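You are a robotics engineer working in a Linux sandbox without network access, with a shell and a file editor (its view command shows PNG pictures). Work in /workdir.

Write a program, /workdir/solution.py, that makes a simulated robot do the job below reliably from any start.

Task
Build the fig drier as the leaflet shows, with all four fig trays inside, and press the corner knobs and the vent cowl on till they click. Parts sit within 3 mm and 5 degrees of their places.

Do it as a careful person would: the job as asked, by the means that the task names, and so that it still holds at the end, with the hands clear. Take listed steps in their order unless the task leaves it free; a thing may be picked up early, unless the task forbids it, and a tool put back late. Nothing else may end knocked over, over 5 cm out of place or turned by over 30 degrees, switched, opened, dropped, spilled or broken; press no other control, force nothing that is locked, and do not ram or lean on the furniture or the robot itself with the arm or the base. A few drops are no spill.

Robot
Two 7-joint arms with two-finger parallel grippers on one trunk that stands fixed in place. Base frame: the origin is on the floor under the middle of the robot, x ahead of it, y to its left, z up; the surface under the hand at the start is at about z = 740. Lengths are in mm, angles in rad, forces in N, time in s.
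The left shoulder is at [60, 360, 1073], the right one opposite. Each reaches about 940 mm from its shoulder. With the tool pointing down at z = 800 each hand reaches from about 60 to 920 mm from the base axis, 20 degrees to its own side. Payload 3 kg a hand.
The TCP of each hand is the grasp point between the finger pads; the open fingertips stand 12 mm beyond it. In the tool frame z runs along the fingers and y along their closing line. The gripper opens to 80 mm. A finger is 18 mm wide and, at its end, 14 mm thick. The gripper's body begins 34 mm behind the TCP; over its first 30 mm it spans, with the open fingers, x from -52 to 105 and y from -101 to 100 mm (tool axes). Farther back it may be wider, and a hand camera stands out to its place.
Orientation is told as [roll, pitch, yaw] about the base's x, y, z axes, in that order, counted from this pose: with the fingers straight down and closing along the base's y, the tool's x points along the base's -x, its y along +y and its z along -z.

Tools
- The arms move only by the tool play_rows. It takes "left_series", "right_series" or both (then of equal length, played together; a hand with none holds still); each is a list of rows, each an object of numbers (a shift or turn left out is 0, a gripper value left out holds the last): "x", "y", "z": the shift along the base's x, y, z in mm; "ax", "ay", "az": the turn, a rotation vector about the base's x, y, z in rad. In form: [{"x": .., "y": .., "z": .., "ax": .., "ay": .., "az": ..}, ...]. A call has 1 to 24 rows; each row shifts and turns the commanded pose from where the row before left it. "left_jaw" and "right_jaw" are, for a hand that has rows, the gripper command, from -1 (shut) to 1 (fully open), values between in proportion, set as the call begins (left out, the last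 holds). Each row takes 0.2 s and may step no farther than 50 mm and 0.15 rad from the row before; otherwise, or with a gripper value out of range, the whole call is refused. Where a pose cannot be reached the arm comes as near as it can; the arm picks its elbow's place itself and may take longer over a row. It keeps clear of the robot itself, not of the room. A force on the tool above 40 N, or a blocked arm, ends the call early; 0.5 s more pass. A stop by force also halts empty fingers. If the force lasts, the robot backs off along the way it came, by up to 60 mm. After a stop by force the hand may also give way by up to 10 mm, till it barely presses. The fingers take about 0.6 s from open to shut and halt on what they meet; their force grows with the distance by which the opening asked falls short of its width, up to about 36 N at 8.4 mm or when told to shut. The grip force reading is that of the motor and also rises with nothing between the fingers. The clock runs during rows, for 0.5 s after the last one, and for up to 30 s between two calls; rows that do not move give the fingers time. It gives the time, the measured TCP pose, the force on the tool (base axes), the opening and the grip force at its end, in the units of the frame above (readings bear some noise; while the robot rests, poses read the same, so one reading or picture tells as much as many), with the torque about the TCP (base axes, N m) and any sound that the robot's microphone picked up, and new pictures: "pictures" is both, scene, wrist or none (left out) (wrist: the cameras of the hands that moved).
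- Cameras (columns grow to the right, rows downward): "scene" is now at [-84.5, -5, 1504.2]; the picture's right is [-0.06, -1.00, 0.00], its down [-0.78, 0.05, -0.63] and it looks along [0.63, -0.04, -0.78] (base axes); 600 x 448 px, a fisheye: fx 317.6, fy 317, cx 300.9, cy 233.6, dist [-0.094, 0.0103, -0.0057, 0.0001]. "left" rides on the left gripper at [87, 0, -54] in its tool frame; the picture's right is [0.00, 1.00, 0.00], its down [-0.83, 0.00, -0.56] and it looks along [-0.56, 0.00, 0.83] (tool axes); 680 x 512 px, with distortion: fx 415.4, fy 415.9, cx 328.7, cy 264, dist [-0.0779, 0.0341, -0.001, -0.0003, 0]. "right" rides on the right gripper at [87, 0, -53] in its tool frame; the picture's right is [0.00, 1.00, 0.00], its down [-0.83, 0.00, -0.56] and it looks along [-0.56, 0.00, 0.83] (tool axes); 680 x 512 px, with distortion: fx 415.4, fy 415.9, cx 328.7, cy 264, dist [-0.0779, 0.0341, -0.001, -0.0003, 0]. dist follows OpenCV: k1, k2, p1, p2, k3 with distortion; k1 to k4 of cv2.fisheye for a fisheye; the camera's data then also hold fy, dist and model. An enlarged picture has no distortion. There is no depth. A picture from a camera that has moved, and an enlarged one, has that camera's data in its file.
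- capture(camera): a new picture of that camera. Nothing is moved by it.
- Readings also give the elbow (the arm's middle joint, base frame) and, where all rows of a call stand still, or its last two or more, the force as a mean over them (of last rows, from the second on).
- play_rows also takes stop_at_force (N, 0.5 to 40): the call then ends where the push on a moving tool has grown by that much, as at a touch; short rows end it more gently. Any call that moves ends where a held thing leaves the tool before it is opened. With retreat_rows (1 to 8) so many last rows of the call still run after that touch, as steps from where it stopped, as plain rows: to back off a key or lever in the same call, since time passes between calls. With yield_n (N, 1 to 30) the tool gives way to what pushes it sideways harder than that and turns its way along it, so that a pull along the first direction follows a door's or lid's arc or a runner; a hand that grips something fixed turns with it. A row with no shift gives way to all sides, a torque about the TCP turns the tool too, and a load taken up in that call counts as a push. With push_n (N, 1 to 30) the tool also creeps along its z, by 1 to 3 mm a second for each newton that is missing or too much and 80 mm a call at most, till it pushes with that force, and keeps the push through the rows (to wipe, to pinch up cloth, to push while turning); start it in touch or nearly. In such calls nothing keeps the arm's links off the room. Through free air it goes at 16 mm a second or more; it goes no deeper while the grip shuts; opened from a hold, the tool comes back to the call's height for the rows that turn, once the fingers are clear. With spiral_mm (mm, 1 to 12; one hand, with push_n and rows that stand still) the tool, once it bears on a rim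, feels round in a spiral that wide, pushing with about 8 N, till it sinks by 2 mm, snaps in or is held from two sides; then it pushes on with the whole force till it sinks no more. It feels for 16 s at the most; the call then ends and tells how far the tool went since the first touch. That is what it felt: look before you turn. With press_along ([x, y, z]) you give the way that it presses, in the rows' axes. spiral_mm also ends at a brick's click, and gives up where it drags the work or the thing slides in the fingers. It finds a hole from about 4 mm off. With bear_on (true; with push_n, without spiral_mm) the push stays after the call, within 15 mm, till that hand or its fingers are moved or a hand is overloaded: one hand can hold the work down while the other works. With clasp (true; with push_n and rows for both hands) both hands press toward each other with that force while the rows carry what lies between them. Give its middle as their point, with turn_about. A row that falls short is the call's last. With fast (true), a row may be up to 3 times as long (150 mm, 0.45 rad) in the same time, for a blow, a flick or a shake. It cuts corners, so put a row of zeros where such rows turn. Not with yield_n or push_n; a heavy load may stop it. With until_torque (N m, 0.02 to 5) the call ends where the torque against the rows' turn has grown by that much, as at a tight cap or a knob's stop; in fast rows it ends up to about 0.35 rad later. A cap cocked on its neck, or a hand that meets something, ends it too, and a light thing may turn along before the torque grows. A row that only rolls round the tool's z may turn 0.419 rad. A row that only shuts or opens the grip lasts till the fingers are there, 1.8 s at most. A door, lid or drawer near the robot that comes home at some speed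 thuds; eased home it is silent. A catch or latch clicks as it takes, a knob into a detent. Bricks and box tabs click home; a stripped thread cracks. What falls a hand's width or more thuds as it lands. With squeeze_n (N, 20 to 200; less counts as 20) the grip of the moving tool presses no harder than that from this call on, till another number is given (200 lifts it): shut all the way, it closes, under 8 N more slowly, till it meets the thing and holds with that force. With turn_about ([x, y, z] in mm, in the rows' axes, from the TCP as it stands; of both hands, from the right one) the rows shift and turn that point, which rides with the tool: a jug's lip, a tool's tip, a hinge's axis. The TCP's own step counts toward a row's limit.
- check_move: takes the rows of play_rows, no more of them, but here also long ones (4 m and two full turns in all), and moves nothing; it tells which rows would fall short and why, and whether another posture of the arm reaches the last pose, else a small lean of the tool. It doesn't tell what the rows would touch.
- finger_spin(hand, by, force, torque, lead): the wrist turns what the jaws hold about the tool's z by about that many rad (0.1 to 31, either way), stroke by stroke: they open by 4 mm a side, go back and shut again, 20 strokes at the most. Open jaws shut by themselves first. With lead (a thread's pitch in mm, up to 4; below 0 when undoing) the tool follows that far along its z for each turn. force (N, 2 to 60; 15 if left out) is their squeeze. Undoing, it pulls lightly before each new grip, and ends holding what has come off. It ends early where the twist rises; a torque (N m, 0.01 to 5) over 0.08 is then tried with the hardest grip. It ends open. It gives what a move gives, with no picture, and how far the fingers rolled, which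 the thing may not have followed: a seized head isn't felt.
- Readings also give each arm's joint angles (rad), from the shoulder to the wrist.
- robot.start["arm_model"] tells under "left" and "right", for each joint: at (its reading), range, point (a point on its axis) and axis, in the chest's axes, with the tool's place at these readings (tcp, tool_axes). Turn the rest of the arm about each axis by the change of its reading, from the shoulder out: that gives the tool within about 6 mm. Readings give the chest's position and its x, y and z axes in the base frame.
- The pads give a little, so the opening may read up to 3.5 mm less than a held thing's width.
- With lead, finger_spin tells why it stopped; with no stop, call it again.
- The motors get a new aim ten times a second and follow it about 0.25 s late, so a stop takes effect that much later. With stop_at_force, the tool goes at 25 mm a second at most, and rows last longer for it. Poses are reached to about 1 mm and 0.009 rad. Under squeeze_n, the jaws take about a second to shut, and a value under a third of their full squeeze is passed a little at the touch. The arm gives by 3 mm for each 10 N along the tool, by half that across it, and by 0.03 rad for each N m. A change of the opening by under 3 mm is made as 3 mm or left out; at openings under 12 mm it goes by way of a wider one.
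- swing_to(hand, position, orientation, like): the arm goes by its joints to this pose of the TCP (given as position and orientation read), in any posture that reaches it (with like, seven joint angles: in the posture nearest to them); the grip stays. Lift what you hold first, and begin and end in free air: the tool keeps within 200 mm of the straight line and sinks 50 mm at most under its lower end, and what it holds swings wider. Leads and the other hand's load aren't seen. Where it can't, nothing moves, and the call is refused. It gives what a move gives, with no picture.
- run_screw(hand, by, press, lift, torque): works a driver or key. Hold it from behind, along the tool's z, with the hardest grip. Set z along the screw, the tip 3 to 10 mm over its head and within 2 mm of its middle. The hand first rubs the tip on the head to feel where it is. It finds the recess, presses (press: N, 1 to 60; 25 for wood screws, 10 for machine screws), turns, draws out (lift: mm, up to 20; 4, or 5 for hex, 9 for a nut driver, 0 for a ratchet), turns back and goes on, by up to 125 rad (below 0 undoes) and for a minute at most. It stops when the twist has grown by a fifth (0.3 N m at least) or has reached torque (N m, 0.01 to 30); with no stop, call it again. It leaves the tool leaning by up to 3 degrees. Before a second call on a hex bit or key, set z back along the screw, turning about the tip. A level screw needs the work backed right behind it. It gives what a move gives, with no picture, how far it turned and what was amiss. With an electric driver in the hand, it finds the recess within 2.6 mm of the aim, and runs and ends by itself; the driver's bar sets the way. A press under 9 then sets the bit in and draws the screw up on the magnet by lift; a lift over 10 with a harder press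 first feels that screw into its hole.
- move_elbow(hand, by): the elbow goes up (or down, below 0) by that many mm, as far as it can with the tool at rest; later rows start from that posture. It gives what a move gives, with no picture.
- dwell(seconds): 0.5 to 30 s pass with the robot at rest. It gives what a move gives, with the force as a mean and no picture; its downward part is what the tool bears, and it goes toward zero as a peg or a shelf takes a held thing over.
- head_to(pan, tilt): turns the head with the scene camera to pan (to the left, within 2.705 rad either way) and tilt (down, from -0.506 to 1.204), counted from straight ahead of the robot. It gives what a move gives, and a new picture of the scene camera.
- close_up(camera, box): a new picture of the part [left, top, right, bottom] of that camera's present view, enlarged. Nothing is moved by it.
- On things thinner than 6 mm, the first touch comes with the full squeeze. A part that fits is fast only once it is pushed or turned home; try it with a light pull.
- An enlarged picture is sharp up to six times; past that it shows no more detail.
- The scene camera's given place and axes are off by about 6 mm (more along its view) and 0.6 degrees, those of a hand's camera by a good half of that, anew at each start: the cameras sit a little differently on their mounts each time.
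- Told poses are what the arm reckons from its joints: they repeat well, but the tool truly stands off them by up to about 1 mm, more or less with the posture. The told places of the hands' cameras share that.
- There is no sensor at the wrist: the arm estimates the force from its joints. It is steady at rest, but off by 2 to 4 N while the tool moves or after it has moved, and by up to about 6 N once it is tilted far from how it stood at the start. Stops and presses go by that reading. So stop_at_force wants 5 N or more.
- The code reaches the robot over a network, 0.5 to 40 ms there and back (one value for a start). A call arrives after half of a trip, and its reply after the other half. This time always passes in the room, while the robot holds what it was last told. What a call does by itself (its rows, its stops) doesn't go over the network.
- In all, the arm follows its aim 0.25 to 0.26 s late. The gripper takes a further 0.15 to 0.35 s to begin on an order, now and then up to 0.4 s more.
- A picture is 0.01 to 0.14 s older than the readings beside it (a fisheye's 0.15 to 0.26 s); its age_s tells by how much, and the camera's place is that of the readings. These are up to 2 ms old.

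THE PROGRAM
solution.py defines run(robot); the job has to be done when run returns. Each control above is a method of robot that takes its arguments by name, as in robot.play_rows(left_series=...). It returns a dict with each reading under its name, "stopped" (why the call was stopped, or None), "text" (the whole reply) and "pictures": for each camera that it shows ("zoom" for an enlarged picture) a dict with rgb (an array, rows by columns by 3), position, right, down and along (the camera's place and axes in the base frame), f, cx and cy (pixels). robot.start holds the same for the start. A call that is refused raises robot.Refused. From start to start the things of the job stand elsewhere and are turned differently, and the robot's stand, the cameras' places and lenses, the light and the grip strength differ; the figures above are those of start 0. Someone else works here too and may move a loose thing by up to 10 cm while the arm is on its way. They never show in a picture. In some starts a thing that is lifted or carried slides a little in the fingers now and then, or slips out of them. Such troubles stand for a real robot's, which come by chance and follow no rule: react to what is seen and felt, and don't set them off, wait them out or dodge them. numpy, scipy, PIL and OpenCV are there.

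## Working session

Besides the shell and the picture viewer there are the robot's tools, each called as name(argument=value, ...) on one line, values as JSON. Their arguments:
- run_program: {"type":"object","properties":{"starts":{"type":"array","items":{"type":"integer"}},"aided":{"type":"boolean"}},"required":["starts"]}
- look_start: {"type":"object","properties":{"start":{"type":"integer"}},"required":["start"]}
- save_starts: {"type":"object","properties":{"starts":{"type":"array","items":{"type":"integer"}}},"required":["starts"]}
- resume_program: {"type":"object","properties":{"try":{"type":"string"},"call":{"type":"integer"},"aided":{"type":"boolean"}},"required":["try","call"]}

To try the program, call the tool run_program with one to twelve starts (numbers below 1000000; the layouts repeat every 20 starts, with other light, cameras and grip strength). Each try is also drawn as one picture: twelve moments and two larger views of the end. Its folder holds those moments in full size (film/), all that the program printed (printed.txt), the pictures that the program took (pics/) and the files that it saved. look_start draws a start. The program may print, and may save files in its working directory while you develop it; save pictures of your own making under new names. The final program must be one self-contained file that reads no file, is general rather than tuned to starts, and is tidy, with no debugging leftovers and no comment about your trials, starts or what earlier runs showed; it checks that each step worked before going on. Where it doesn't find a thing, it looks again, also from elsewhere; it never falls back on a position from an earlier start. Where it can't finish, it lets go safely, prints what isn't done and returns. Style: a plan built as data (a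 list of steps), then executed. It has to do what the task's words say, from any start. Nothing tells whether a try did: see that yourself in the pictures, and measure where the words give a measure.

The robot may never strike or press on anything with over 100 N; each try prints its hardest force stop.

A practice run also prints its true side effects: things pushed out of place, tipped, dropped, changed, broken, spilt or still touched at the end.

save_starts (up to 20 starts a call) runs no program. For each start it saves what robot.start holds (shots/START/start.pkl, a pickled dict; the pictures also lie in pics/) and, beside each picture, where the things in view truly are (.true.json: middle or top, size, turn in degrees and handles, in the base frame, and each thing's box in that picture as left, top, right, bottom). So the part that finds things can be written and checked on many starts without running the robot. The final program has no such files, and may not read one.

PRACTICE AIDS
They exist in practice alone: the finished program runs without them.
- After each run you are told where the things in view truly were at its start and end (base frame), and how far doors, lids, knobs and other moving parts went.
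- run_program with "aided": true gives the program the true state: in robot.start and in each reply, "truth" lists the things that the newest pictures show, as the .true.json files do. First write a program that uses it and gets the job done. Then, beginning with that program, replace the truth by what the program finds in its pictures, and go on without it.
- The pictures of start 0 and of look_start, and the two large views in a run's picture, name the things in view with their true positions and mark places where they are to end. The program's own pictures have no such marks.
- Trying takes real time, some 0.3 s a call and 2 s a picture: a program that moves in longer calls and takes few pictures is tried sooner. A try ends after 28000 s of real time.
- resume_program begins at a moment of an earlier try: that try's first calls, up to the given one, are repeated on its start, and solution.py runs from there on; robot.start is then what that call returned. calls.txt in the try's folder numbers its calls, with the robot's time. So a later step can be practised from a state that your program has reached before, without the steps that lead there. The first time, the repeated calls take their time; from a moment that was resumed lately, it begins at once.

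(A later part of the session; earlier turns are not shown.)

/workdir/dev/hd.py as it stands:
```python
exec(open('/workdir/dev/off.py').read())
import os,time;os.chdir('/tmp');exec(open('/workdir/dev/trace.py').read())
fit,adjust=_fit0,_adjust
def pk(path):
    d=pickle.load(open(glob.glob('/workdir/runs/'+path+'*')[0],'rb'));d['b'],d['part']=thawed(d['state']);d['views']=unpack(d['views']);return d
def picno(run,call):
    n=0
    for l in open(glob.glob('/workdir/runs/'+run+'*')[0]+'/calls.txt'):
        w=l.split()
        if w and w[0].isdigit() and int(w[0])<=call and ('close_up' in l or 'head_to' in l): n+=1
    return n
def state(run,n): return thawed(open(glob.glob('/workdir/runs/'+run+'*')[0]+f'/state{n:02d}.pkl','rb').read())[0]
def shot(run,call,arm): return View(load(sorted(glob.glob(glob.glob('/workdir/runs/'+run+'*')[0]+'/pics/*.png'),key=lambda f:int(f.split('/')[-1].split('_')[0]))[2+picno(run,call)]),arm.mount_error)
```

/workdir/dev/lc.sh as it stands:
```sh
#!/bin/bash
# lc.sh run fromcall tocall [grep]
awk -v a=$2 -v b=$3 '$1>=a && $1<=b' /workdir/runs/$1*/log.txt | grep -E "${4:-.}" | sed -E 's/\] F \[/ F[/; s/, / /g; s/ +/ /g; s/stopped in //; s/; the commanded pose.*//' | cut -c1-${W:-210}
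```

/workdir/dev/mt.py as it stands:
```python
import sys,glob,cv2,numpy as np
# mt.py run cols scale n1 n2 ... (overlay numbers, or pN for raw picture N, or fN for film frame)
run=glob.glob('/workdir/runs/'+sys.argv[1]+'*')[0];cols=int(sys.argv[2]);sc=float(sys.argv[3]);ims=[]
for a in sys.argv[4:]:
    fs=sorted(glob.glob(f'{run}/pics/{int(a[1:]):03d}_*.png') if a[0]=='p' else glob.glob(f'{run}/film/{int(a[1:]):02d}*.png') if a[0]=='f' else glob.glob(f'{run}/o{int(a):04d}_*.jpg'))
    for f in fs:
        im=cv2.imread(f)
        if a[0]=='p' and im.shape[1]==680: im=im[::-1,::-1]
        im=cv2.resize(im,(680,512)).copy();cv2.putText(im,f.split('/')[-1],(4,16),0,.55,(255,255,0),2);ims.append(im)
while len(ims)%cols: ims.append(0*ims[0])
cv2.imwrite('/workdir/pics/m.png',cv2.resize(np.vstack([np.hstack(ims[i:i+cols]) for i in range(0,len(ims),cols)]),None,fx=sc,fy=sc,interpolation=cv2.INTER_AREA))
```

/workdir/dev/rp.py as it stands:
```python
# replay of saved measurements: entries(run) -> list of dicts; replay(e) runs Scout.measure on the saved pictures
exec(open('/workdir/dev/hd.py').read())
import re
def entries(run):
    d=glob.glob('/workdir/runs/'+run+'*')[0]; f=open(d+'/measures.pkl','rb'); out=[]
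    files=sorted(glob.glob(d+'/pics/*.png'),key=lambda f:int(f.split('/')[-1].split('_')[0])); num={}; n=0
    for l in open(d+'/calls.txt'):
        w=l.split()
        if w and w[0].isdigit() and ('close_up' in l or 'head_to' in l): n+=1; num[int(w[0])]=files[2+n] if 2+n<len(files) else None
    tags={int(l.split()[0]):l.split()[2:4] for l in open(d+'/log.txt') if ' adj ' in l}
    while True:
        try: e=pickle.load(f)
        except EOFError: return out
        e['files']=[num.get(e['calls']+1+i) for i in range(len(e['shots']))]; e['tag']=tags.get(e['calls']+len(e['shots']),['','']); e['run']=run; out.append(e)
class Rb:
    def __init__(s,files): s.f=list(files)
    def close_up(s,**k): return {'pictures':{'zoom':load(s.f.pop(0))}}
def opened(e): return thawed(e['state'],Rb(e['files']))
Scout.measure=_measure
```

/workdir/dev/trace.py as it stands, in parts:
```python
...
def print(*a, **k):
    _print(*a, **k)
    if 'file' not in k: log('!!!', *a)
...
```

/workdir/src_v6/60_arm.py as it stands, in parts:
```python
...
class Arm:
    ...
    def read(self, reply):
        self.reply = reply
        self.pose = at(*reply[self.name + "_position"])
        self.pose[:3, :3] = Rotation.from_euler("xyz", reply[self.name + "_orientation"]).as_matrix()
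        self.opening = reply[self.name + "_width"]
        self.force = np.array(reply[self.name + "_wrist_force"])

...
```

```bash
cd /workdir && python3 dev/mt.py 040_start112 3 0.66 639 646 651; W=215 dev/lc.sh 040_start112 642 656 | cut -c1-170
```

```text
642 feel<stand_in l t990.1 9 [ 0. 0. -35.2] -> [625.5 18.8 903.4] [0.003 0.002 -1.632 F[1.1 0.7 2.6] w 6.9 
643 set_jaws<let_go l t991.5 2 [0. 0. 0.] -> [625.5 18.8 903.4] [0.003 0.002 -1.632 F[1.4 0.9 3.1] w 29.8 
644 stand_in<build_in l t992.6 3 [ 0. 0. 30.] -> [625.5 19.0 933.4] [0.003 0.002 -1.632 F[2.1 2.6 0.2] w 29.8 
646 adj stand_in SCREEN n3 q 0.71 0.92 0.70 0.52 [-0.0 -0.0 1.4 0.1 0.0 -0.0] [-5.8 9.3 -1.9 -1.0 2.6 0.0] at [619.0 27.5 757.0 -0.9 2.7 -3.8] rel [9.3 72.9 16.1 1.2 2.8 
646 !!! slide the front screen down: the fly screen does not sit in its place
647 set_jaws<pick r t995.9 2 [0. 0. 0.] -> [529.6 -237.4 1214.4] [-0.004 -0.45 0.998 F[0.6 0.5 1.9] w 29.7 
648 cross<withdraw l t998.8 12 [-94.8 245.1 278.4] -> [531.1 264.4 1211.0] [-0.005 -0.449 -1.002 F[1.7 -1.1 1.0] w 29.8 
649 cross<travel r t1001.8 12 [ 97.8 267.5 -241.6] -> [627.9 29.6 972.3] [0.049 0.025 1.506 F[0.5 -0.6 1.1] w 29.7 
650 cross<travel r t1002.8 2 [ -0.5 0.5 -40.5] -> [627.2 30.7 932.4] [0.047 0.014 1.506 F[2.2 -1.0 1.0] w 29.7 
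650 grip right fly screen 0 tilt 0.05
651 fit sight<close_on SCREEN q=0.72 [618.6 30.5 758.0 5.0 -2.1 176.3] d [0.7 -2.9 1.1 -2.2 -0.6 0.2] true [626.0 19.0] z758.0 yaw86.0 tilt0
652 settle<close_on r t1003.5 1 [ 0.7 -4.4 -8.7] -> [627.4 26.1 923.8] [0.056 -0.022 1.508 F[2.6 0.2 2.3] w 29.7 
653 feel<close_on r t1005.5 7 [ -1.5 0.7 -26. ] -> [626.3 26.3 897.6] [0.056 -0.022 1.506 F[2.2 -0.4 2.1] w 29.7 
654 set_jaws<close_on r t1011.2 2 [0. 0. 0.] -> [627.7 26.1 897.9] [0.042 -0.023 1.506 F[4.3 0.7 -0.3] w 13.9 
655 set_jaws<close_on r t1012.5 2 [0. 0. 0.] -> [625.9 25.9 897.0] [0.06 -0.023 1.506 F[0.4 -0.2 1.1] w 29.8 
656 close_on<close_on r t1013.6 3 [ 2.6 -1.2 44.9] -> [628.9 25.1 942.5] [0.06 -0.023 1.506 F[2.2 -1.7 0.5] w 29.8 
656 !!! slide the front screen down: the fingers missed the fly screen
```

View /workdir/pics/m.png

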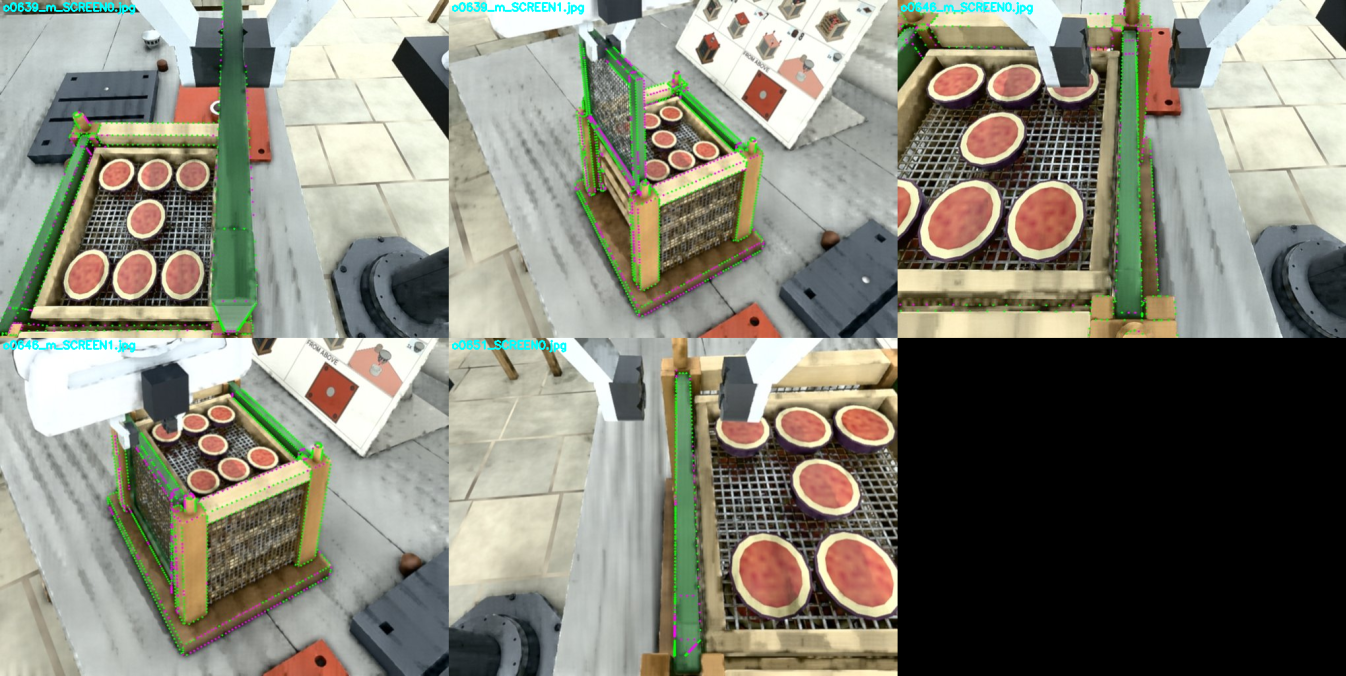

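```bash
cd /workdir && export OMP_NUM_THREADS=1; cat > /tmp/a.py <<'E'
exec(open('/workdir/dev/rp.py').read())
import pickle
# a resumed run numbers its own calls from zero in calls.txt
print(open('/workdir/runs/040_start112/calls.txt').read()[:200].replace('\n','|'))
E
python3 /tmp/a.py; ls runs/040_start112/pics | head -5; grep -h "adj stand_in\|adj push_tray\|adj press_on\|adj draw_base" runs/03[678]*/log.txt | awk '{k=$4" "$5; n[k]++} END{for(k in n) print k,n[k]}' | sort; grep -h "adj stand_in\|adj push_tray\|adj press_on\|adj draw_base" runs/03[678]*/log.txt | grep " n[2345] " | sed -E 's/ at \[[^]]*\]//; s/true.*//' | cut -c1-170
```

```text
1 3.7 s play_rows|2 7.1 s play_rows|3 8.2 s head_to|4 8.2 s close_up|5 8.2 s close_up|6 8.3 s close_up|7 19.7 s play_rows|8 19.7 s close_up|9 21.7 s play_rows|10 21.7 s close_up|11 24.2 s play_rows|12
1004_zoom.json
1004_zoom.png
1006_zoom.json
1006_zoom.png
1008_zoom.json
FRAME n1 86
FRAME n3 4
FRAME n4 1
KNOB n3 1
ROOF n1 28
SCREEN n1 57
SCREEN n2 3
TRAY n1 111
TRAY n2 2
TRAY n3 31
226   adj push_tray TRAY n3 q 0.79 0.54 0.64 0.62 [-0.8 0.4 0.9 -0.2 0.0 -0.1] [0.2 -2.8 0.7 -0.7 -0.4 0.1] rel [1.0 -3.3 33.8 -0.5 -0.5 0.2] 
258   adj push_tray TRAY n3 q 0.80 0.50 0.62 0.69 [-0.9 0.4 0.2 -0.1 0.1 -0.1] [-0.8 -3.1 0.3 -0.6 -0.0 -0.1] rel [0.0 -3.7 66.1 -0.5 -0.1 -0.0] 
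290   adj push_tray TRAY n3 q 0.80 0.47 0.62 0.67 [-0.9 0.5 0.3 -0.0 0.1 -0.0] [-0.1 -2.2 0.1 -0.4 -0.4 -0.1] rel [0.5 -2.8 97.8 -0.3 -0.6 -0.1] 
327   adj push_tray TRAY n3 q 0.78 0.53 0.64 0.69 [-0.3 -0.1 -0.4 0.1 0.1 0.0] [-0.4 -3.5 -0.3 -0.5 0.3 0.2] rel [-0.4 -3.2 130.1 -0.5 0.2 0.2] 
121   adj draw_base FRAME n3 q 0.93 0.66 0.95 0.55 [0.4 1.0 -0.4 0.2 0.4 0.5] [0.1 -0.3 1.1 0.3 0.5 0.1] rel [-84.5 -0.5 19.0 0.1 0.1 -0.4] 
272   adj push_tray TRAY n3 q 0.72 0.54 0.60 0.68 [0.1 -0.4 -0.4 -0.1 0.1 0.1] [1.1 -0.1 -0.2 -0.8 -0.0 0.6] rel [0.9 0.1 98.2 -0.7 -0.1 0.5] 
303   adj push_tray TRAY n3 q 0.72 0.55 0.57 0.62 [0.1 0.6 0.3 -0.0 0.1 0.0] [-0.0 0.3 0.1 -0.6 -0.1 0.5] rel [-0.3 0.1 129.8 -0.5 -0.2 0.4] 
208   adj push_tray TRAY n3 q 0.67 0.55 0.70 0.76 [0.3 0.2 0.1 -0.1 0.1 0.1] [0.1 -3.0 -0.3 -0.8 -0.0 -0.0] rel [-0.3 -3.1 33.6 -0.7 -0.1 -0.1] 
241   adj push_tray TRAY n3 q 0.77 0.50 0.70 0.75 [-0.3 0.0 -0.6 -0.1 0.1 0.0] [0.0 -3.6 -0.8 -0.7 0.1 0.1] rel [0.2 -3.7 65.8 -0.6 -0.0 0.1] 
155   adj draw_base FRAME n3 q 0.79 0.65 0.76 0.61 [-0.5 -0.0 -3.6 -0.5 0.2 0.3] [-0.5 -0.2 -3.0 -0.5 0.2 0.6] rel [-84.1 0.2 18.2 -0.0 -0.1 0.3] 
312   adj push_tray TRAY n3 q 0.66 0.50 0.71 0.67 [0.5 0.5 0.5 0.1 -0.0 -0.0] [1.1 -2.7 0.2 -0.0 -0.6 0.3] rel [0.6 -3.1 65.7 -0.1 -0.5 0.3] 
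346   adj push_tray TRAY n3 q 0.69 0.55 0.70 0.69 [0.5 0.3 0.5 -0.0 0.0 0.1] [0.2 -2.4 -0.2 -0.1 0.4 -0.4] rel [-0.4 -2.7 97.4 -0.1 0.4 -0.4] 
412   adj stand_in SCREEN n2 q 0.76 0.74 0.71 0.62 [0.2 0.3 0.5 0.0 0.0 0.2] [0.5 4.1 2.3 1.2 -0.1 0.1] rel [-4.0 67.4 19.7 1.0 0.9 89.8] 
239   adj push_tray TRAY n3 q 0.71 0.51 0.66 0.79 [0.1 1.0 1.0 0.0 -0.1 0.1] [-0.7 -0.7 0.1 -0.1 0.3 -0.5] rel [-0.7 -0.9 33.1 -0.1 0.4 -0.6] 
272   adj push_tray TRAY n3 q 0.73 0.53 0.69 0.74 [0.8 0.0 -0.3 0.0 -0.1 0.2] [-0.9 -1.2 -1.2 -0.4 0.2 -0.1] rel [-1.7 -1.2 65.1 -0.4 0.3 -0.3] 
306   adj push_tray TRAY n3 q 0.71 0.49 0.69 0.72 [0.9 0.1 -0.6 0.0 -0.1 0.1] [0.3 -1.7 -1.2 -0.1 0.4 -0.3] rel [-0.4 -1.7 97.4 -0.1 0.5 -0.4] 
497   adj press_on KNOB n3 q 1.00 0.44 0.72 0.00 [0.2 0.2 0.1 -0.0 0.1 -0.1] [-15.6 -0.1 -0.4 -0.3 -0.2 -0.0] rel [72.5 -57.1 169.4 -0.3 -0.2 -44.9] 
330   adj push_tray TRAY n3 q 0.74 0.52 0.73 0.72 [0.3 0.4 -0.0 0.0 -0.1 -0.1] [0.7 -1.4 -0.9 -0.2 0.3 -0.5] rel [0.5 -1.8 65.2 -0.2 0.4 -0.5] 
252   adj push_tray TRAY n3 q 0.84 0.47 0.68 0.73 [0.2 0.6 0.8 -0.0 0.0 0.1] [1.5 0.1 0.2 -0.2 0.1 0.4] rel [1.3 -0.5 65.4 -0.2 0.1 0.3] 
283   adj push_tray TRAY n3 q 0.79 0.56 0.70 0.68 [-0.0 -0.2 0.7 -0.0 0.0 -0.0] [1.0 -0.7 0.5 0.5 -0.2 0.3] rel [1.0 -0.6 97.8 0.5 -0.2 0.3] 
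130   adj draw_base FRAME n3 q 0.80 0.61 0.80 0.62 [1.1 0.2 -1.5 -0.2 0.1 0.4] [1.2 -0.1 -1.2 -0.0 -0.1 0.9] rel [-83.9 0.3 18.1 0.1 -0.3 0.5] 
235   adj push_tray TRAY n3 q 0.65 0.55 0.63 0.70 [-1.4 0.5 1.9 0.0 0.0 -0.3] [-2.2 -2.5 1.3 -0.0 0.1 -0.2] rel [-0.8 -2.9 33.3 -0.1 0.0 0.2] 
276   adj push_tray TRAY n3 q 0.70 0.51 0.72 0.70 [0.4 0.9 0.4 0.0 -0.0 -0.0] [-1.1 -2.5 -0.3 -0.1 -0.0 0.0] rel [-1.6 -3.3 65.3 -0.2 -0.0 0.0] 
343   adj push_tray TRAY n3 q 0.68 0.52 0.69 0.69 [0.6 0.4 0.8 0.0 -0.0 -0.0] [1.6 -2.9 0.2 0.0 0.2 -0.1] rel [1.1 -3.2 129.5 0.0 0.2 -0.1] 
297   adj push_tray TRAY n3 q 0.78 0.44 0.76 0.78 [0.4 0.2 -0.5 0.2 0.0 0.0] [1.3 -0.8 -1.4 0.3 0.5 -0.3] rel [0.8 -0.7 97.1 0.1 0.5 -0.4] 
215   adj stand_in SCREEN n2 q 0.62 0.74 0.64 0.59 [0.3 0.1 -0.5 0.3 0.1 0.2] [0.1 -0.1 -6.9 -0.6 1.1 0.0] rel [-3.5 -69.7 18.4 -1.8 0.5 -89.9] 
219   adj stand_in SCREEN n2 q 0.64 0.85 0.65 0.51 [-0.3 -0.1 0.1 0.0 0.1 0.0] [-0.5 -1.4 -0.0 -0.5 0.1 -0.1] rel [-1.0 -66.5 17.9 -0.3 0.4 -90.1] 
290   adj push_tray TRAY n3 q 0.69 0.47 0.69 0.66 [-0.4 0.1 -0.6 0.0 0.0 0.0] [-0.2 -2.5 -1.1 -0.3 0.2 0.1] rel [0.1 -2.6 65.5 -0.3 0.2 0.1] 
322   adj push_tray TRAY n3 q 0.68 0.59 0.67 0.61 [-0.3 0.3 -0.3 0.1 -0.0 -0.0] [-0.5 -2.9 -1.2 -0.4 0.5 -0.1] rel [-0.1 -3.1 97.1 -0.4 0.5 -0.0] 
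357   adj push_tray TRAY n3 q 0.71 0.51 0.70 0.71 [-0.1 0.3 0.3 -0.1 -0.1 -0.0] [-0.2 -2.6 -0.1 -0.3 0.1 -0.2] rel [0.2 -3.1 129.6 -0.2 0.2 -0.2] 
263   adj push_tray TRAY n3 q 0.65 0.54 0.64 0.72 [-1.5 -1.6 1.8 -0.1 -0.1 -0.9] [-1.3 -3.2 1.1 0.0 -0.2 -0.3] rel [0.3 -1.6 33.4 0.1 -0.1 0.6] 
293   adj push_tray TRAY n3 q 0.72 0.50 0.67 0.70 [-0.5 -0.1 0.6 -0.0 0.0 -0.1] [-0.6 -2.6 -0.1 0.2 0.1 0.2] rel [-0.1 -2.6 65.3 0.2 0.1 0.2] 
327   adj push_tray TRAY n3 q 0.71 0.57 0.68 0.67 [-0.1 0.1 0.1 0.1 -0.1 -0.2] [0.1 -3.2 -0.9 0.1 0.4 -0.2] rel [0.3 -3.2 97.0 0.0 0.5 0.0] 
158   adj draw_base FRAME n4 q 0.18 0.17 0.43 0.00 [2.0 1.3 -0.4 -0.0 0.0 1.4] [0.9 1.9 0.2 1.3 -0.6 -0.5] rel [-85.0 2.6 18.5 1.3 -0.6 -1.9] 
238   adj push_tray TRAY n3 q 0.72 0.52 0.69 0.73 [-0.2 0.6 0.3 0.1 0.1 -0.1] [-1.1 -2.8 -0.2 -0.0 0.4 -0.3] rel [-1.1 -3.4 65.5 -0.1 0.2 -0.2] 
343   adj push_tray TRAY n3 q 0.67 0.57 0.61 0.65 [0.1 0.3 -0.2 -0.0 -0.3 -0.1] [-0.7 -3.0 -1.0 -0.2 0.3 -0.4] rel [-0.3 -3.4 97.2 -0.1 0.6 -0.3] 
378   adj push_tray TRAY n3 q 0.70 0.53 0.63 0.68 [0.4 -0.4 -0.5 0.1 -0.2 0.1] [0.4 -3.1 -1.4 0.0 0.1 -0.1] rel [0.5 -2.5 129.2 -0.0 0.3 -0.3] 
131   adj draw_base FRAME n3 q 0.79 0.64 0.81 0.62 [0.3 0.1 -0.7 -0.0 0.1 0.0] [0.8 0.7 0.8 0.0 -0.4 0.4] rel [-83.5 0.6 18.5 0.0 -0.3 0.4] 
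255   adj push_tray TRAY n3 q 0.72 0.67 0.65 0.69 [-0.1 -0.3 1.4 0.1 -0.0 -0.0] [3.2 -1.7 -4.6 1.2 -0.8 0.4] rel [3.4 -3.7 29.3 1.2 -0.8 0.4] 
516   adj push_tray TRAY n2 q 0.72 0.61 0.67 0.66 [0.7 -0.1 0.4 0.2 -0.0 0.2] [-0.2 1.6 -1.1 0.3 0.4 -0.1] rel [-0.8 6.2 97.6 0.2 0.4 -0.2] 
302   adj push_tray TRAY n3 q 0.73 0.77 0.67 0.53 [0.4 0.6 0.9 0.0 -0.0 0.1] [0.9 2.3 1.0 0.8 -0.2 -0.3] rel [0.5 5.0 66.5 0.9 -0.2 -0.4] 
201   adj push_tray TRAY n2 q 0.72 0.85 0.76 0.59 [-0.9 -0.2 0.8 0.1 -0.2 -0.4] [1.2 -2.1 -2.9 -0.4 -0.5 0.6] rel [2.1 2.2 30.8 -0.4 -0.6 1.0] 
```

```bash
cd /workdir; wc -l src/*.py
```

```text
   107 src/10_geometry.py
   164 src/20_shapes.py
   194 src/30_vision.py
   222 src/40_finding.py
   175 src/50_kinds.py
   206 src/60_arm.py
   130 src/70_bench.py
   317 src/72_scout.py
   227 src/75_handler.py
   433 src/80_builder.py
    45 src/90_plan.py
  2220 total
```

```bash
cd /workdir; cat src/10_geometry.py src/20_shapes.py src/30_vision.py
```

```text
"""Builds the fig drier as its leaflet shows. Lengths are in mm, angles in rad."""
import itertools
import math
from dataclasses import dataclass, field
from functools import cached_property, lru_cache

import cv2
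import numpy as np
from scipy import ndimage
from scipy.optimize import least_squares
from scipy.spatial.transform import Rotation

# ---------------------------------------------------------------- poses

IDENTITY = np.eye(4)
UP = np.array([0.0, 0.0, 1.0])
QUARTER = math.pi / 2


def motion(step):
    """The pose of a shift and a rotation vector."""
    result = np.eye(4)
    result[:3, :3] = Rotation.from_rotvec(step[3:6]).as_matrix()
    result[:3, 3] = step[:3]
    return result


def step_of(pose):
    """The shift and the rotation vector of a pose."""
    return np.r_[pose[:3, 3], Rotation.from_matrix(pose[:3, :3]).as_rotvec()]


def at(x=0.0, y=0.0, z=0.0, yaw=0.0):
    cos, sin = math.cos(yaw), math.sin(yaw)
    return np.array([[cos, -sin, 0.0, x], [sin, cos, 0.0, y], [0.0, 0.0, 1.0, z], [0.0, 0.0, 0.0, 1.0]])


def pitched(angle):
    return motion([0.0, 0.0, 0.0, 0.0, angle, 0.0])


def rolled(angle):
    return motion([0.0, 0.0, 0.0, angle, 0.0, 0.0])


def raised(pose, height):
    return at(z=height) @ pose


def backed(pose, distance):
    """The pose shifted along its own z."""
    return pose @ at(z=distance)


def unit(vector):
    return vector / np.linalg.norm(vector)


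def inverse(pose):
    return np.linalg.inv(pose)


def moved(pose, points):
    return np.asarray(points, float) @ pose[:3, :3].T + pose[:3, 3]


def yaw_of(pose):
    """The turn about z that is left when the pose is set upright the shortest way."""
    return math.atan2(pose[1, 0] - pose[0, 1], pose[0, 0] + pose[1, 1])


def tilt_of(pose):
    return math.acos(max(-1.0, min(1.0, pose[2, 2])))


def upright(pose, z=None):
    return at(pose[0, 3], pose[1, 3], pose[2, 3] if z is None else z, yaw_of(pose))


def wrapped(angle, period=2 * math.pi):
    return (angle + period / 2) % period - period / 2


def apart(one, other):
    """The level distance between two poses."""
    return float(np.linalg.norm(one[:2, 3] - other[:2, 3]))


def misfit_of(pose, goal):
    """The distance and the angle between two poses."""
    step = step_of(inverse(goal) @ pose)
    return np.linalg.norm(step.reshape(2, 3), axis=1)


def turns(count):
    return np.arange(count) * 2 * math.pi / count


def circle(radius, z, count=8):
    return [(radius * math.cos(turn), radius * math.sin(turn), z) for turn in turns(count)]


def both(*values):
    """Every combination of signs of the values."""
    return list(itertools.product(*[(value, -value) for value in values]))


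# ---------------------------------------------------------------- shapes


def box(x0, x1, y0, y1, z0, z1):
    return np.sort([[x0, y0, z0], [x1, y1, z1]], axis=0).astype(float)


class Shape:
    """Boxes, upright rods (x, y, z0, z1, radius), level rings (x, y, z, radius) and edgeless meshes."""

    def __init__(self, boxes=(), rods=(), rings=(), meshes=(), step=4.0):
        self.boxes, self.rods = [*boxes, *meshes], list(rods)
        points, ways = [np.zeros((0, 3))], [np.zeros((0, 3))]
        for low, high in boxes:
            for axis in range(3):
                length = high[axis] - low[axis]
                count = int(max(3, length / step)) if length > 3 else 0
                for u, v in itertools.product((low, high), repeat=2):
                    line = np.zeros((count, 3))
                    line[:, axis] = np.linspace(low[axis], high[axis], count + 2)[1:-1]
                    line[:, axis - 1], line[:, axis - 2] = u[axis - 1], v[axis - 2]
                    points.append(line)
                    ways.append(np.tile(np.eye(3)[axis], (count, 1)))
        for x, y, z, radius in rings:
            turn = turns(int(max(20, 2.5 * radius)))
            points.append([x, y, z] + radius * np.c_[np.cos(turn), np.sin(turn), 0 * turn])
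            ways.append(np.c_[-np.sin(turn), np.cos(turn), 0 * turn])
        self.points, self.ways = np.vstack(points), np.vstack(ways)

    @staticmethod
    def joined(members, edgeless=()):
        """One shape of several (shape, pose), each turned by whole quarters at most."""
        whole = Shape()
        for shape, pose in (*members, *edgeless):
            whole.boxes += [np.sort(moved(pose, corners), axis=0) for corners in shape.boxes]
        for shape, pose in members:
            whole.rods += [(*moved(pose, (x, y, z0)), z1 + pose[2, 3], radius) for x, y, z0, z1, radius in shape.rods]
            whole.points = np.vstack([whole.points, moved(pose, shape.points)])
            whole.ways = np.vstack([whole.ways, shape.ways @ pose[:3, :3].T])
        return whole

    @cached_property
    def skin(self):
        """Points all over the surface."""
        points = [np.zeros((0, 3))]
        for low, high in self.boxes:
            grid = np.array(list(itertools.product(*map(np.linspace, low, high, 2 + (high - low).astype(int) // 8))))
            points.append(grid[((grid == low) | (grid == high)).any(1)])
        for x, y, z0, z1, radius in self.rods:
            points += [np.add(circle(share * radius, z, 16), (x, y, 0))
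                       for share, z in ((0.5, z0), (1, z0), (1, (z0 + z1) / 2), (1, z1), (0.5, z1))]
        return np.vstack(points)

    @cached_property
    def bounds(self):
        return np.array([self.skin.min(0), self.skin.max(0)])

    def lowest(self, pose):
        return float((self.skin @ pose[2, :3]).min() + pose[2, 3])

    def gap(self, points):
        """How far the nearest of the points lies outside the shape's level outline."""
        return float((np.abs(points[..., :2]) - np.abs(self.bounds[:, :2]).max(0)).max(-1).min())

    def spans(self, origins, rays, margin):
        """For each box and rod, after how many of their lengths the rays enter it and leave it."""
        origins, rays = np.atleast_2d(origins).T.copy(), np.atleast_2d(rays).T.copy()
        rays[np.abs(rays) < 1e-6] = 1e-6
        for low, high in self.boxes:
            a, b = (low[:, None] - margin - origins) / rays, (high[:, None] + margin - origins) / rays
            yield np.minimum(a, b).max(0), np.maximum(a, b).min(0)
        for x, y, z0, z1, radius in self.rods:
            offset = origins[:2] - [[x], [y]]
            square = (rays[:2] ** 2).sum(0)
            middle = -(rays[:2] * offset).sum(0) / square
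            half = np.sqrt(np.maximum(middle ** 2 - ((offset ** 2).sum(0) - (radius + margin) ** 2) / square, 0))
            a, b = (z0 - margin - origins[2]) / rays[2], (z1 + margin - origins[2]) / rays[2]
            yield np.maximum(middle - half, np.minimum(a, b)), np.minimum(middle + half, np.maximum(a, b))

    def depth(self, eye, points, margin=-0.03):
        """The share of the way from the eye to each point after which the shape is met (all in its own frame)."""
        nearest = np.full(len(points), np.inf)
        for enter, leave in self.spans(eye, points - eye, margin):
            nearest = np.where((enter < leave) & (leave > 0), np.minimum(nearest, enter), nearest)
        return nearest

    def escape(self, pose, way, points, margin):
        """How far the shape has to go that way from a pose until it is past all of the points."""
        back = inverse(pose)
        return max(float(leave[enter < leave].max(initial=0.0))
                   for enter, leave in self.spans(moved(back, points), -back[:3, :3] @ way, margin))

    def edges(self, eye):
        """Points on the edges that show from the eye, and the edges' directions there."""
        points, ways = [self.points], [self.ways]
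        for x, y, z0, z1, radius in self.rods:
            distance = math.hypot(eye[0] - x, eye[1] - y)
            if distance > 1.5 * radius and z1 - z0 > 5:
                heights = np.linspace(z0, z1, 10)[1:-1]
                for side in (1, -1):
                    turn = math.atan2(eye[1] - y, eye[0] - x) + side * math.acos(radius / distance)
                    points.append([(x + radius * math.cos(turn), y + radius * math.sin(turn), z) for z in heights])
                    ways.append(np.tile([0.0, 0.0, 1.0], (len(heights), 1)))
        points, ways = np.vstack(points), np.vstack(ways)
        shown = self.depth(eye, points) >= 1
        return points[shown], ways[shown]


# Every part has its origin in the middle of the face that it stands on. The drier is as wide as
# the base's x and opens along its y. A side frame's x points into the drier.
POST_X, POST_Y = 84.0, 68.0
GROOVE_Y = 67.1
RUNNER_TOPS = (16.0, 48.0, 80.0, 112.0)
BASE_HEIGHT, FRAME_HEIGHT, SCREEN_HEIGHT, TRAY_HEIGHT, ROOF_HEIGHT = 18.0, 141.7, 140.0, 18.0, 8.0
PEG_BELOW, PEG_ABOVE = 14.0, 18.2
TRAY_DEPTH, TRAY_WALL = 121.0, 7.0
COLLAR_TOP, SPIGOT = 24.0, 10.0
FIGS = [(0.0, 0.0)] + [(x, y) for x in (42.0, -42.0) for y in (34.0, 0.0, -34.0)]

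BASE = Shape(boxes=[box(-108, 108, -90, 90, 0, BASE_HEIGHT), box(-60, 60, -52, 52, 17, 18.4)],
             rings=[(x, y, BASE_HEIGHT, 4.85) for x, y in both(POST_X, POST_Y)])
FRAME = Shape(
    boxes=[box(-8, 8, -56, 56, 128, FRAME_HEIGHT)]
    + [box(x0, x1, side * y0, side * y1, 0, FRAME_HEIGHT) for side in (1, -1)
       for x0, x1, y0, y1 in ((-8, 6, 56, 80), (6, 12, 56, 62.4), (6, 12, 71.8, 80))]
    + [box(12, 21, -60, 60, top - 6, top - 0.2) for top in RUNNER_TOPS]
    + [box(-2, 12, -56, 56, top - 6, top + 5.6) for top in RUNNER_TOPS],
    rods=[(0, y, z0, z1, 4.5) for y in (POST_Y, -POST_Y)
          for z0, z1 in ((FRAME_HEIGHT, FRAME_HEIGHT + PEG_ABOVE - 3), (3 - PEG_BELOW, 0))],
    rings=[(0, y, FRAME_HEIGHT + PEG_ABOVE, 2.95) for y in (POST_Y, -POST_Y)],
    meshes=[box(-3, -2, -56, 56, 0, 128)], step=5.0)
SCREEN = Shape(boxes=[box(-4, 4, side * 64, side * 77, 0, SCREEN_HEIGHT) for side in (1, -1)]
               + [box(-4, 4, -64, 64, z, z + 13) for z in (0, SCREEN_HEIGHT - 13)],
               meshes=[box(-0.5, 0.5, -64, 64, 13, SCREEN_HEIGHT - 13)], step=3.0)
TRAY = Shape(boxes=[box(side * 63, side * 70, -60.5, 60.5, 0, TRAY_HEIGHT) for side in (1, -1)]
             + [box(-63, 63, side * 53.5, side * 60.5, 0, TRAY_HEIGHT) for side in (1, -1)],
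             rings=[(x, y, 15.6, 16.0) for x, y in FIGS], meshes=[box(-63, 63, -53.5, 53.5, 0, 1)])
ROOF = Shape(boxes=[box(-100, 100, -83, 83, 0, ROOF_HEIGHT)], rods=[(0, 0, ROOF_HEIGHT, COLLAR_TOP, 18.0)],
             rings=[(x, y, ROOF_HEIGHT, 5.25) for x, y in both(POST_X, POST_Y)]
             + [(0, 0, COLLAR_TOP, 18.0), (0, 0, COLLAR_TOP, 13.0)])
KNOB = Shape(rods=[(0, 0, 0, 15.7, 10.85), (0, 0, 15.7, 19.8, 6.4)],
             rings=[(0, 0, 0, 10.85), (0, 0, 0, 4.85), (0, 0, 15.7, 10.85), (0, 0, 19.8, 6.5)])
COWL = Shape(rods=[(0, 0, 0, 10, 12.0), (0, 0, 10, 23.4, 17.5), (0, 0, 23.4, 26.7, 21.0), (0, 0, 31, 35, 3.0)],
             rings=[(0, 0, 0, 12.0), (0, 0, 10, 17.5), (0, 0, 23.4, 21.0), (0, 0, 26.7, 21.0)])
RACK = Shape(boxes=[box(-105, 101, -89, 89, 0, 22)])
FRAMES_IN_RACK = (at(-85.5, 0, 22), at(75.5, 0, 22, math.pi))
SCREENS_IN_RACK = (at(-25, 0, 5), at(25, 0, 5))
FULL_RACK = Shape.joined([(RACK, IDENTITY)] + [(FRAME, pose) for pose in FRAMES_IN_RACK]
                         + [(SCREEN, pose) for pose in SCREENS_IN_RACK])
WHOLE_DRIER = Shape(meshes=[box(-104, 104, -87, 87, 0, 188)])
TABLE = Shape(boxes=[box(0, 700, -650, 650, -30, 0)], step=8.0)
FINGERTIP = 12.0    # beyond the grasp point
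FINGER_BACK = 55.5  # from the grasp point to the back of a fully open finger


@lru_cache(maxsize=None)
def hand_shape(opening):
    """The gripper about its grasp point: z is up the fingers, y across them, the camera is at -x."""
    fingers = [box(-half, half, side * opening / 2, side * (opening / 2 + thickness), z0, z1) for side in (1, -1)
               for half, thickness, z0, z1 in ((9, 14, -FINGERTIP, 2), (10, 20, 2, 14), (11, 26, 14, 34))]
    return Shape(meshes=fingers + [box(-32, 32, -101, 101, 34, 100), box(-105, 52, -17, 17, 36, 80),
                                   box(-48, 48, -48, 48, 100, 260), box(-35, 35, -88, 0, 95, 140)])


# ---------------------------------------------------------------- pictures


class View:
    """A picture with its camera; mount_error corrects the camera's told pose, hands are (shape, pose) in its way."""

    def __init__(self, picture, mount_error=IDENTITY, hands=()):
        self.picture, self.hands, self.told = picture, list(hands), np.eye(4)
        axes = np.column_stack([picture[name] for name in ("right", "down", "along")])
        self.told[:3, :3] = Rotation.from_matrix(axes).as_matrix()
        self.told[:3, 3] = picture["position"]
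        self.pose = self.told @ mount_error
        self.focal = np.array([picture["f"], picture.get("fy", picture["f"])], float)
        self.centre = np.array([picture["cx"], picture["cy"]], float)
        self.lens = picture.get("model")
        self.distortion = picture.get("dist")
        self.image = cv2.GaussianBlur(np.asarray(picture["rgb"], np.float32), (0, 0), 0.7)
        self.root = np.sqrt(self.image)
        self.size = np.array(self.image.shape[1::-1])
        self.blurred = {}

    @cached_property
    def tones(self):
        return tones(self.image)

    def edges(self, blur):
        """For eight directions, at half the size, how much an edge across that direction stands out nearby."""
        blur = max(1, round(blur / 2))
        if blur not in self.blurred:
            slopes = np.stack([cv2.Sobel(self.root, -1, *order, scale=0.25) for order in ((1, 0), (0, 1))], -1)
            maps = np.array([cv2.pyrDown(np.minimum(np.linalg.norm(slopes @ way, axis=2), 1))
                             for way in np.float32(circle(1, 0, 16))[:8, :2]])
            self.blurred[blur] = np.array([cv2.GaussianBlur(edge, (0, 0), blur - 0.5) - cv2.blur(edge, (6 * blur + 3,) * 2)
                                           for edge in maps - np.roll(maps, 4, 0)])
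        return self.blurred[blur]

    def depth(self, blockers, points, margin):
        """The share of the way to each point after which one of the blockers or hands is met."""
        ends = np.vstack([self.pose[:3, 3], points])
        nearest = np.full(len(points), np.inf)
        for shape, pose in (*self.hands, *blockers):
            local = moved(inverse(pose), ends)
            nearest = np.minimum(nearest, shape.depth(local[0], local[1:], margin))
        return nearest

    def pixels(self, points, pose=IDENTITY):
        """Where points, given in the frame of pose, show in the picture."""
        local = moved(inverse(self.pose) @ pose, points)
        flat = local[..., :2] / np.maximum(local[..., 2:], 1e-3)
        square = (flat ** 2).sum(-1, keepdims=True)
        if self.lens == "fisheye":
            radius = np.sqrt(square) + 1e-9
            angle = np.arctan(radius)
            flat = flat * angle * np.polyval([*self.distortion[::-1], 1], angle ** 2) / radius
        elif self.distortion is not None:
            k1, k2, p1, p2, k3 = self.distortion
            square = np.minimum(square, 2.0)
            x, y = np.clip(flat[..., :1], -2, 2), np.clip(flat[..., 1:], -2, 2)
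            flat = flat * np.polyval([k3, k2, k1, 1], square) + np.concatenate(
                [2 * p1 * x * y + p2 * (square + 2 * x * x), p1 * (square + 2 * y * y) + 2 * p2 * x * y], -1)
        return flat * self.focal + self.centre

    def inside(self, pixels, border=3):
        return ((pixels > border) & (pixels < self.size - 1 - border)).all(-1)

    def box_around(self, points):
        """The part of the picture that holds these points, as far as they are in it."""
        pixels = np.clip(self.pixels(points), 0, self.size - 1)
        half = np.clip(1.1 * (np.ptp(pixels, axis=0) / self.size).max(), 0.17, 1.0) * (self.size - 1) / 2
        middle = np.clip((pixels.min(0) + pixels.max(0)) / 2, half, self.size - 1 - half)
        return [int(value) for value in (*(middle - half + 0.5), *(middle + half + 0.5))]

    def sample(self, pixels):
        pixels = np.clip(pixels, -1e4, 1e4).astype(np.float32)
        return cv2.remap(self.root, pixels[..., 0], pixels[..., 1], cv2.INTER_LINEAR, borderMode=cv2.BORDER_REPLICATE)


class Trace:
    """The edges of a shape in a view, each matched to the picture's nearest clear edge."""

    def __init__(self, view, shape, pose, blockers, reach):
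        points, ways = shape.edges(moved(inverse(pose), view.pose[:3, 3]))
        keep = view.inside(view.pixels(points, pose)) & (view.depth(blockers, moved(pose, points), 0.5 * reach) >= 1)
        points, ways = points[keep], ways[keep]
        self.view, self.points = view, points
        self.pixels = view.pixels(points, pose)
        along = view.pixels(points + 0.01 * ways, pose) - self.pixels
        along /= np.linalg.norm(along, axis=1, keepdims=True) + 1e-12
        self.across = np.c_[-along[:, 1], along[:, 0]]
        self.scale = view.focal[0] / np.maximum(moved(inverse(view.pose) @ pose, points)[:, 2], 1.0)
        self.reach = np.maximum(2.0, reach * self.scale)
        self.offset, self.strength = self.match(along) if len(points) else (np.zeros(0), np.zeros(0))

    def match(self, along):
        steps = np.arange(-2 * math.ceil(self.reach.max()) - 4, 2 * math.ceil(self.reach.max()) + 5) / 2
        line = self.pixels[:, None] + steps[None, :, None] * self.across[:, None]
        profile = sum(self.view.sample(line + side * along[:, None]) for side in (-2, 0, 2)) / 3
        slope = np.linalg.norm(profile[:, 4:] - profile[:, :-4], axis=2)
        left, middle, right = slope[:, :-2], slope[:, 1:-1], slope[:, 2:]
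        steps = steps[3:-3]
        share = steps / self.reach[:, None]
        merit = middle * (middle >= left) * (middle >= right) * (np.abs(share) <= 1) * np.exp(-share ** 2)
        best = (np.arange(len(merit)), merit.argmax(1))
        bend = np.minimum(left[best] - 2 * middle[best] + right[best], -1e-6)
        offset = steps[best[1]] + 0.25 * np.clip((left[best] - right[best]) / bend, -2, 2)
        return offset, np.minimum(middle[best] * (merit[best] > 0), 1.0)

    def shift(self, pose):
        """How far each edge point moves across its edge when the shape takes this pose."""
        return ((self.view.pixels(self.points, pose) - self.pixels) * self.across).sum(1)

    def agreement(self):
        """For each edge point, how clearly the picture has an edge just there (0 to 1)."""
        return self.strength * (np.abs(self.offset) < np.maximum(0.8, 0.3 * self.scale))


COARSE = (4.0, 3.0, 2.0, 1.5, 1.0, 0.6, 0.6)
FINE = (1.5, 1.0, 0.6, 0.6)


def agreement_of(traces):
    """The share of the traces' edges that the pictures bear out."""
    values = np.concatenate([trace.agreement() for trace in traces])
    return float(values.mean()) if len(values) >= 8 else 0.0


def adjust(sights, place, spread, reaches=COARSE, start=None):
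    """Finds the unknowns for which the shapes' edges lie on those in the pictures.

    sights: (view, shape, blockers) each; place(unknowns) gives a pose for each sight; spread is how
    far from zero each unknown is expected. Returns the unknowns and a trace for each sight.
    """
    spread = np.asarray(spread, float)
    unknowns = np.zeros(len(spread)) if start is None else np.array(start, float)
    for reach in reaches:
        traces = [Trace(view, shape, pose, blockers, reach)
                  for (view, shape, blockers), pose in zip(sights, place(unknowns))]
        offset, strength, scale, window = (np.concatenate([getattr(trace, name) for trace in traces])
                                           for name in ("offset", "strength", "scale", "reach"))
        slopes = np.column_stack([
            np.concatenate([trace.shift(pose) for trace, pose in zip(traces, place(unknowns + step))]) / 1e-3
            for step in 1e-3 * np.diag(spread)])
        trust = strength ** 2 / (1.0 + (0.25 * scale) ** 2)
        change = np.zeros(len(spread))
        for tolerance in (1.0, 1.0, 0.6, 0.6, 0.4, 0.4, 0.4):
            weight = trust / (1 + ((offset - slopes @ change) / (tolerance * window)) ** 2) ** 2
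            change = np.linalg.solve(slopes.T @ (slopes * weight[:, None]) + np.eye(len(spread)),
                                     slopes.T @ (weight * offset) - unknowns / spread)
        unknowns = unknowns + change * spread
    return unknowns, traces


def best_of(*fits):
    return max(fits, key=lambda result: result[1])


def fit(views, shape, guess, spread, blockers=(), reaches=COARSE, starts=(None,)):
    """The pose of a shape near a guess, and its agreement; spread is along and about its own axes."""
    sights = [(view, shape, blockers) for view in views]
    found = [adjust(sights, lambda step: [guess @ motion(step)] * len(views), spread, reaches, start)
             for start in starts]
    return best_of(*((guess @ motion(step), agreement_of(traces)) for step, traces in found))


def scan(views, shape, guess, spread, blockers=(), count=4000):
    """Like fit, for a guess that may be far off: tries many poses against blurred edges and improves the best."""
    random, middle = np.random.default_rng(0), shape.bounds.mean(0)
    pivot, samples = guess @ at(*middle), []
    for trace in (Trace(view, shape, guess, blockers, 1.0) for view in views):
        some = random.permutation(len(trace.points))[:300 if len(views) < 3 else 120]
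        ways = np.round(np.arctan2(*trace.across[some].T[::-1]) * 8 / math.pi).astype(int) % 8
        samples += [(trace.view, trace.points[some] - middle, ways, trace.scale.mean())] if len(some) else []

    def merits(steps, blur):
        total = np.zeros(len(steps))
        for view, points, ways, scale in samples:
            places = points @ Rotation.from_rotvec(-steps[:, 3:]).as_matrix() + steps[:, None, :3]
            pixels = np.clip(view.pixels(places, pivot) + 1, 0, view.size - 1).astype(int) // 2
            total += view.edges(blur * scale)[ways, pixels[..., 1], pixels[..., 0]].sum(1)
        return total

    steps = spread * random.normal(size=(count, 6))
    for blur, most in ((3.0, 400), (2.0, 100), (1.0, 20)):
        scores = np.concatenate([merits(some, blur) for some in np.array_split(steps, 1 + len(steps) // 2000)])
        steps, scores = steps[np.argsort(-scores)[:most]], -np.sort(-scores)[:most]
        stride = np.minimum(spread, 0.7 * blur * np.repeat((1.0, 1 / (shape.bounds[1] - middle).max()), 3))
        for _ in range(12):
            trials = steps + stride * random.normal(size=steps.shape)
            gains = np.maximum(merits(trials, blur) - scores, 0)
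            steps, scores = np.where(gains[:, None] > 0, trials, steps), scores + gains
    found = pivot @ motion(steps[scores.argmax()]) @ at(*-middle)
    return fit(views, shape, found, np.minimum(spread, (3, 3, 3, 0.1, 0.1, 0.1)), blockers, COARSE[2:])
```

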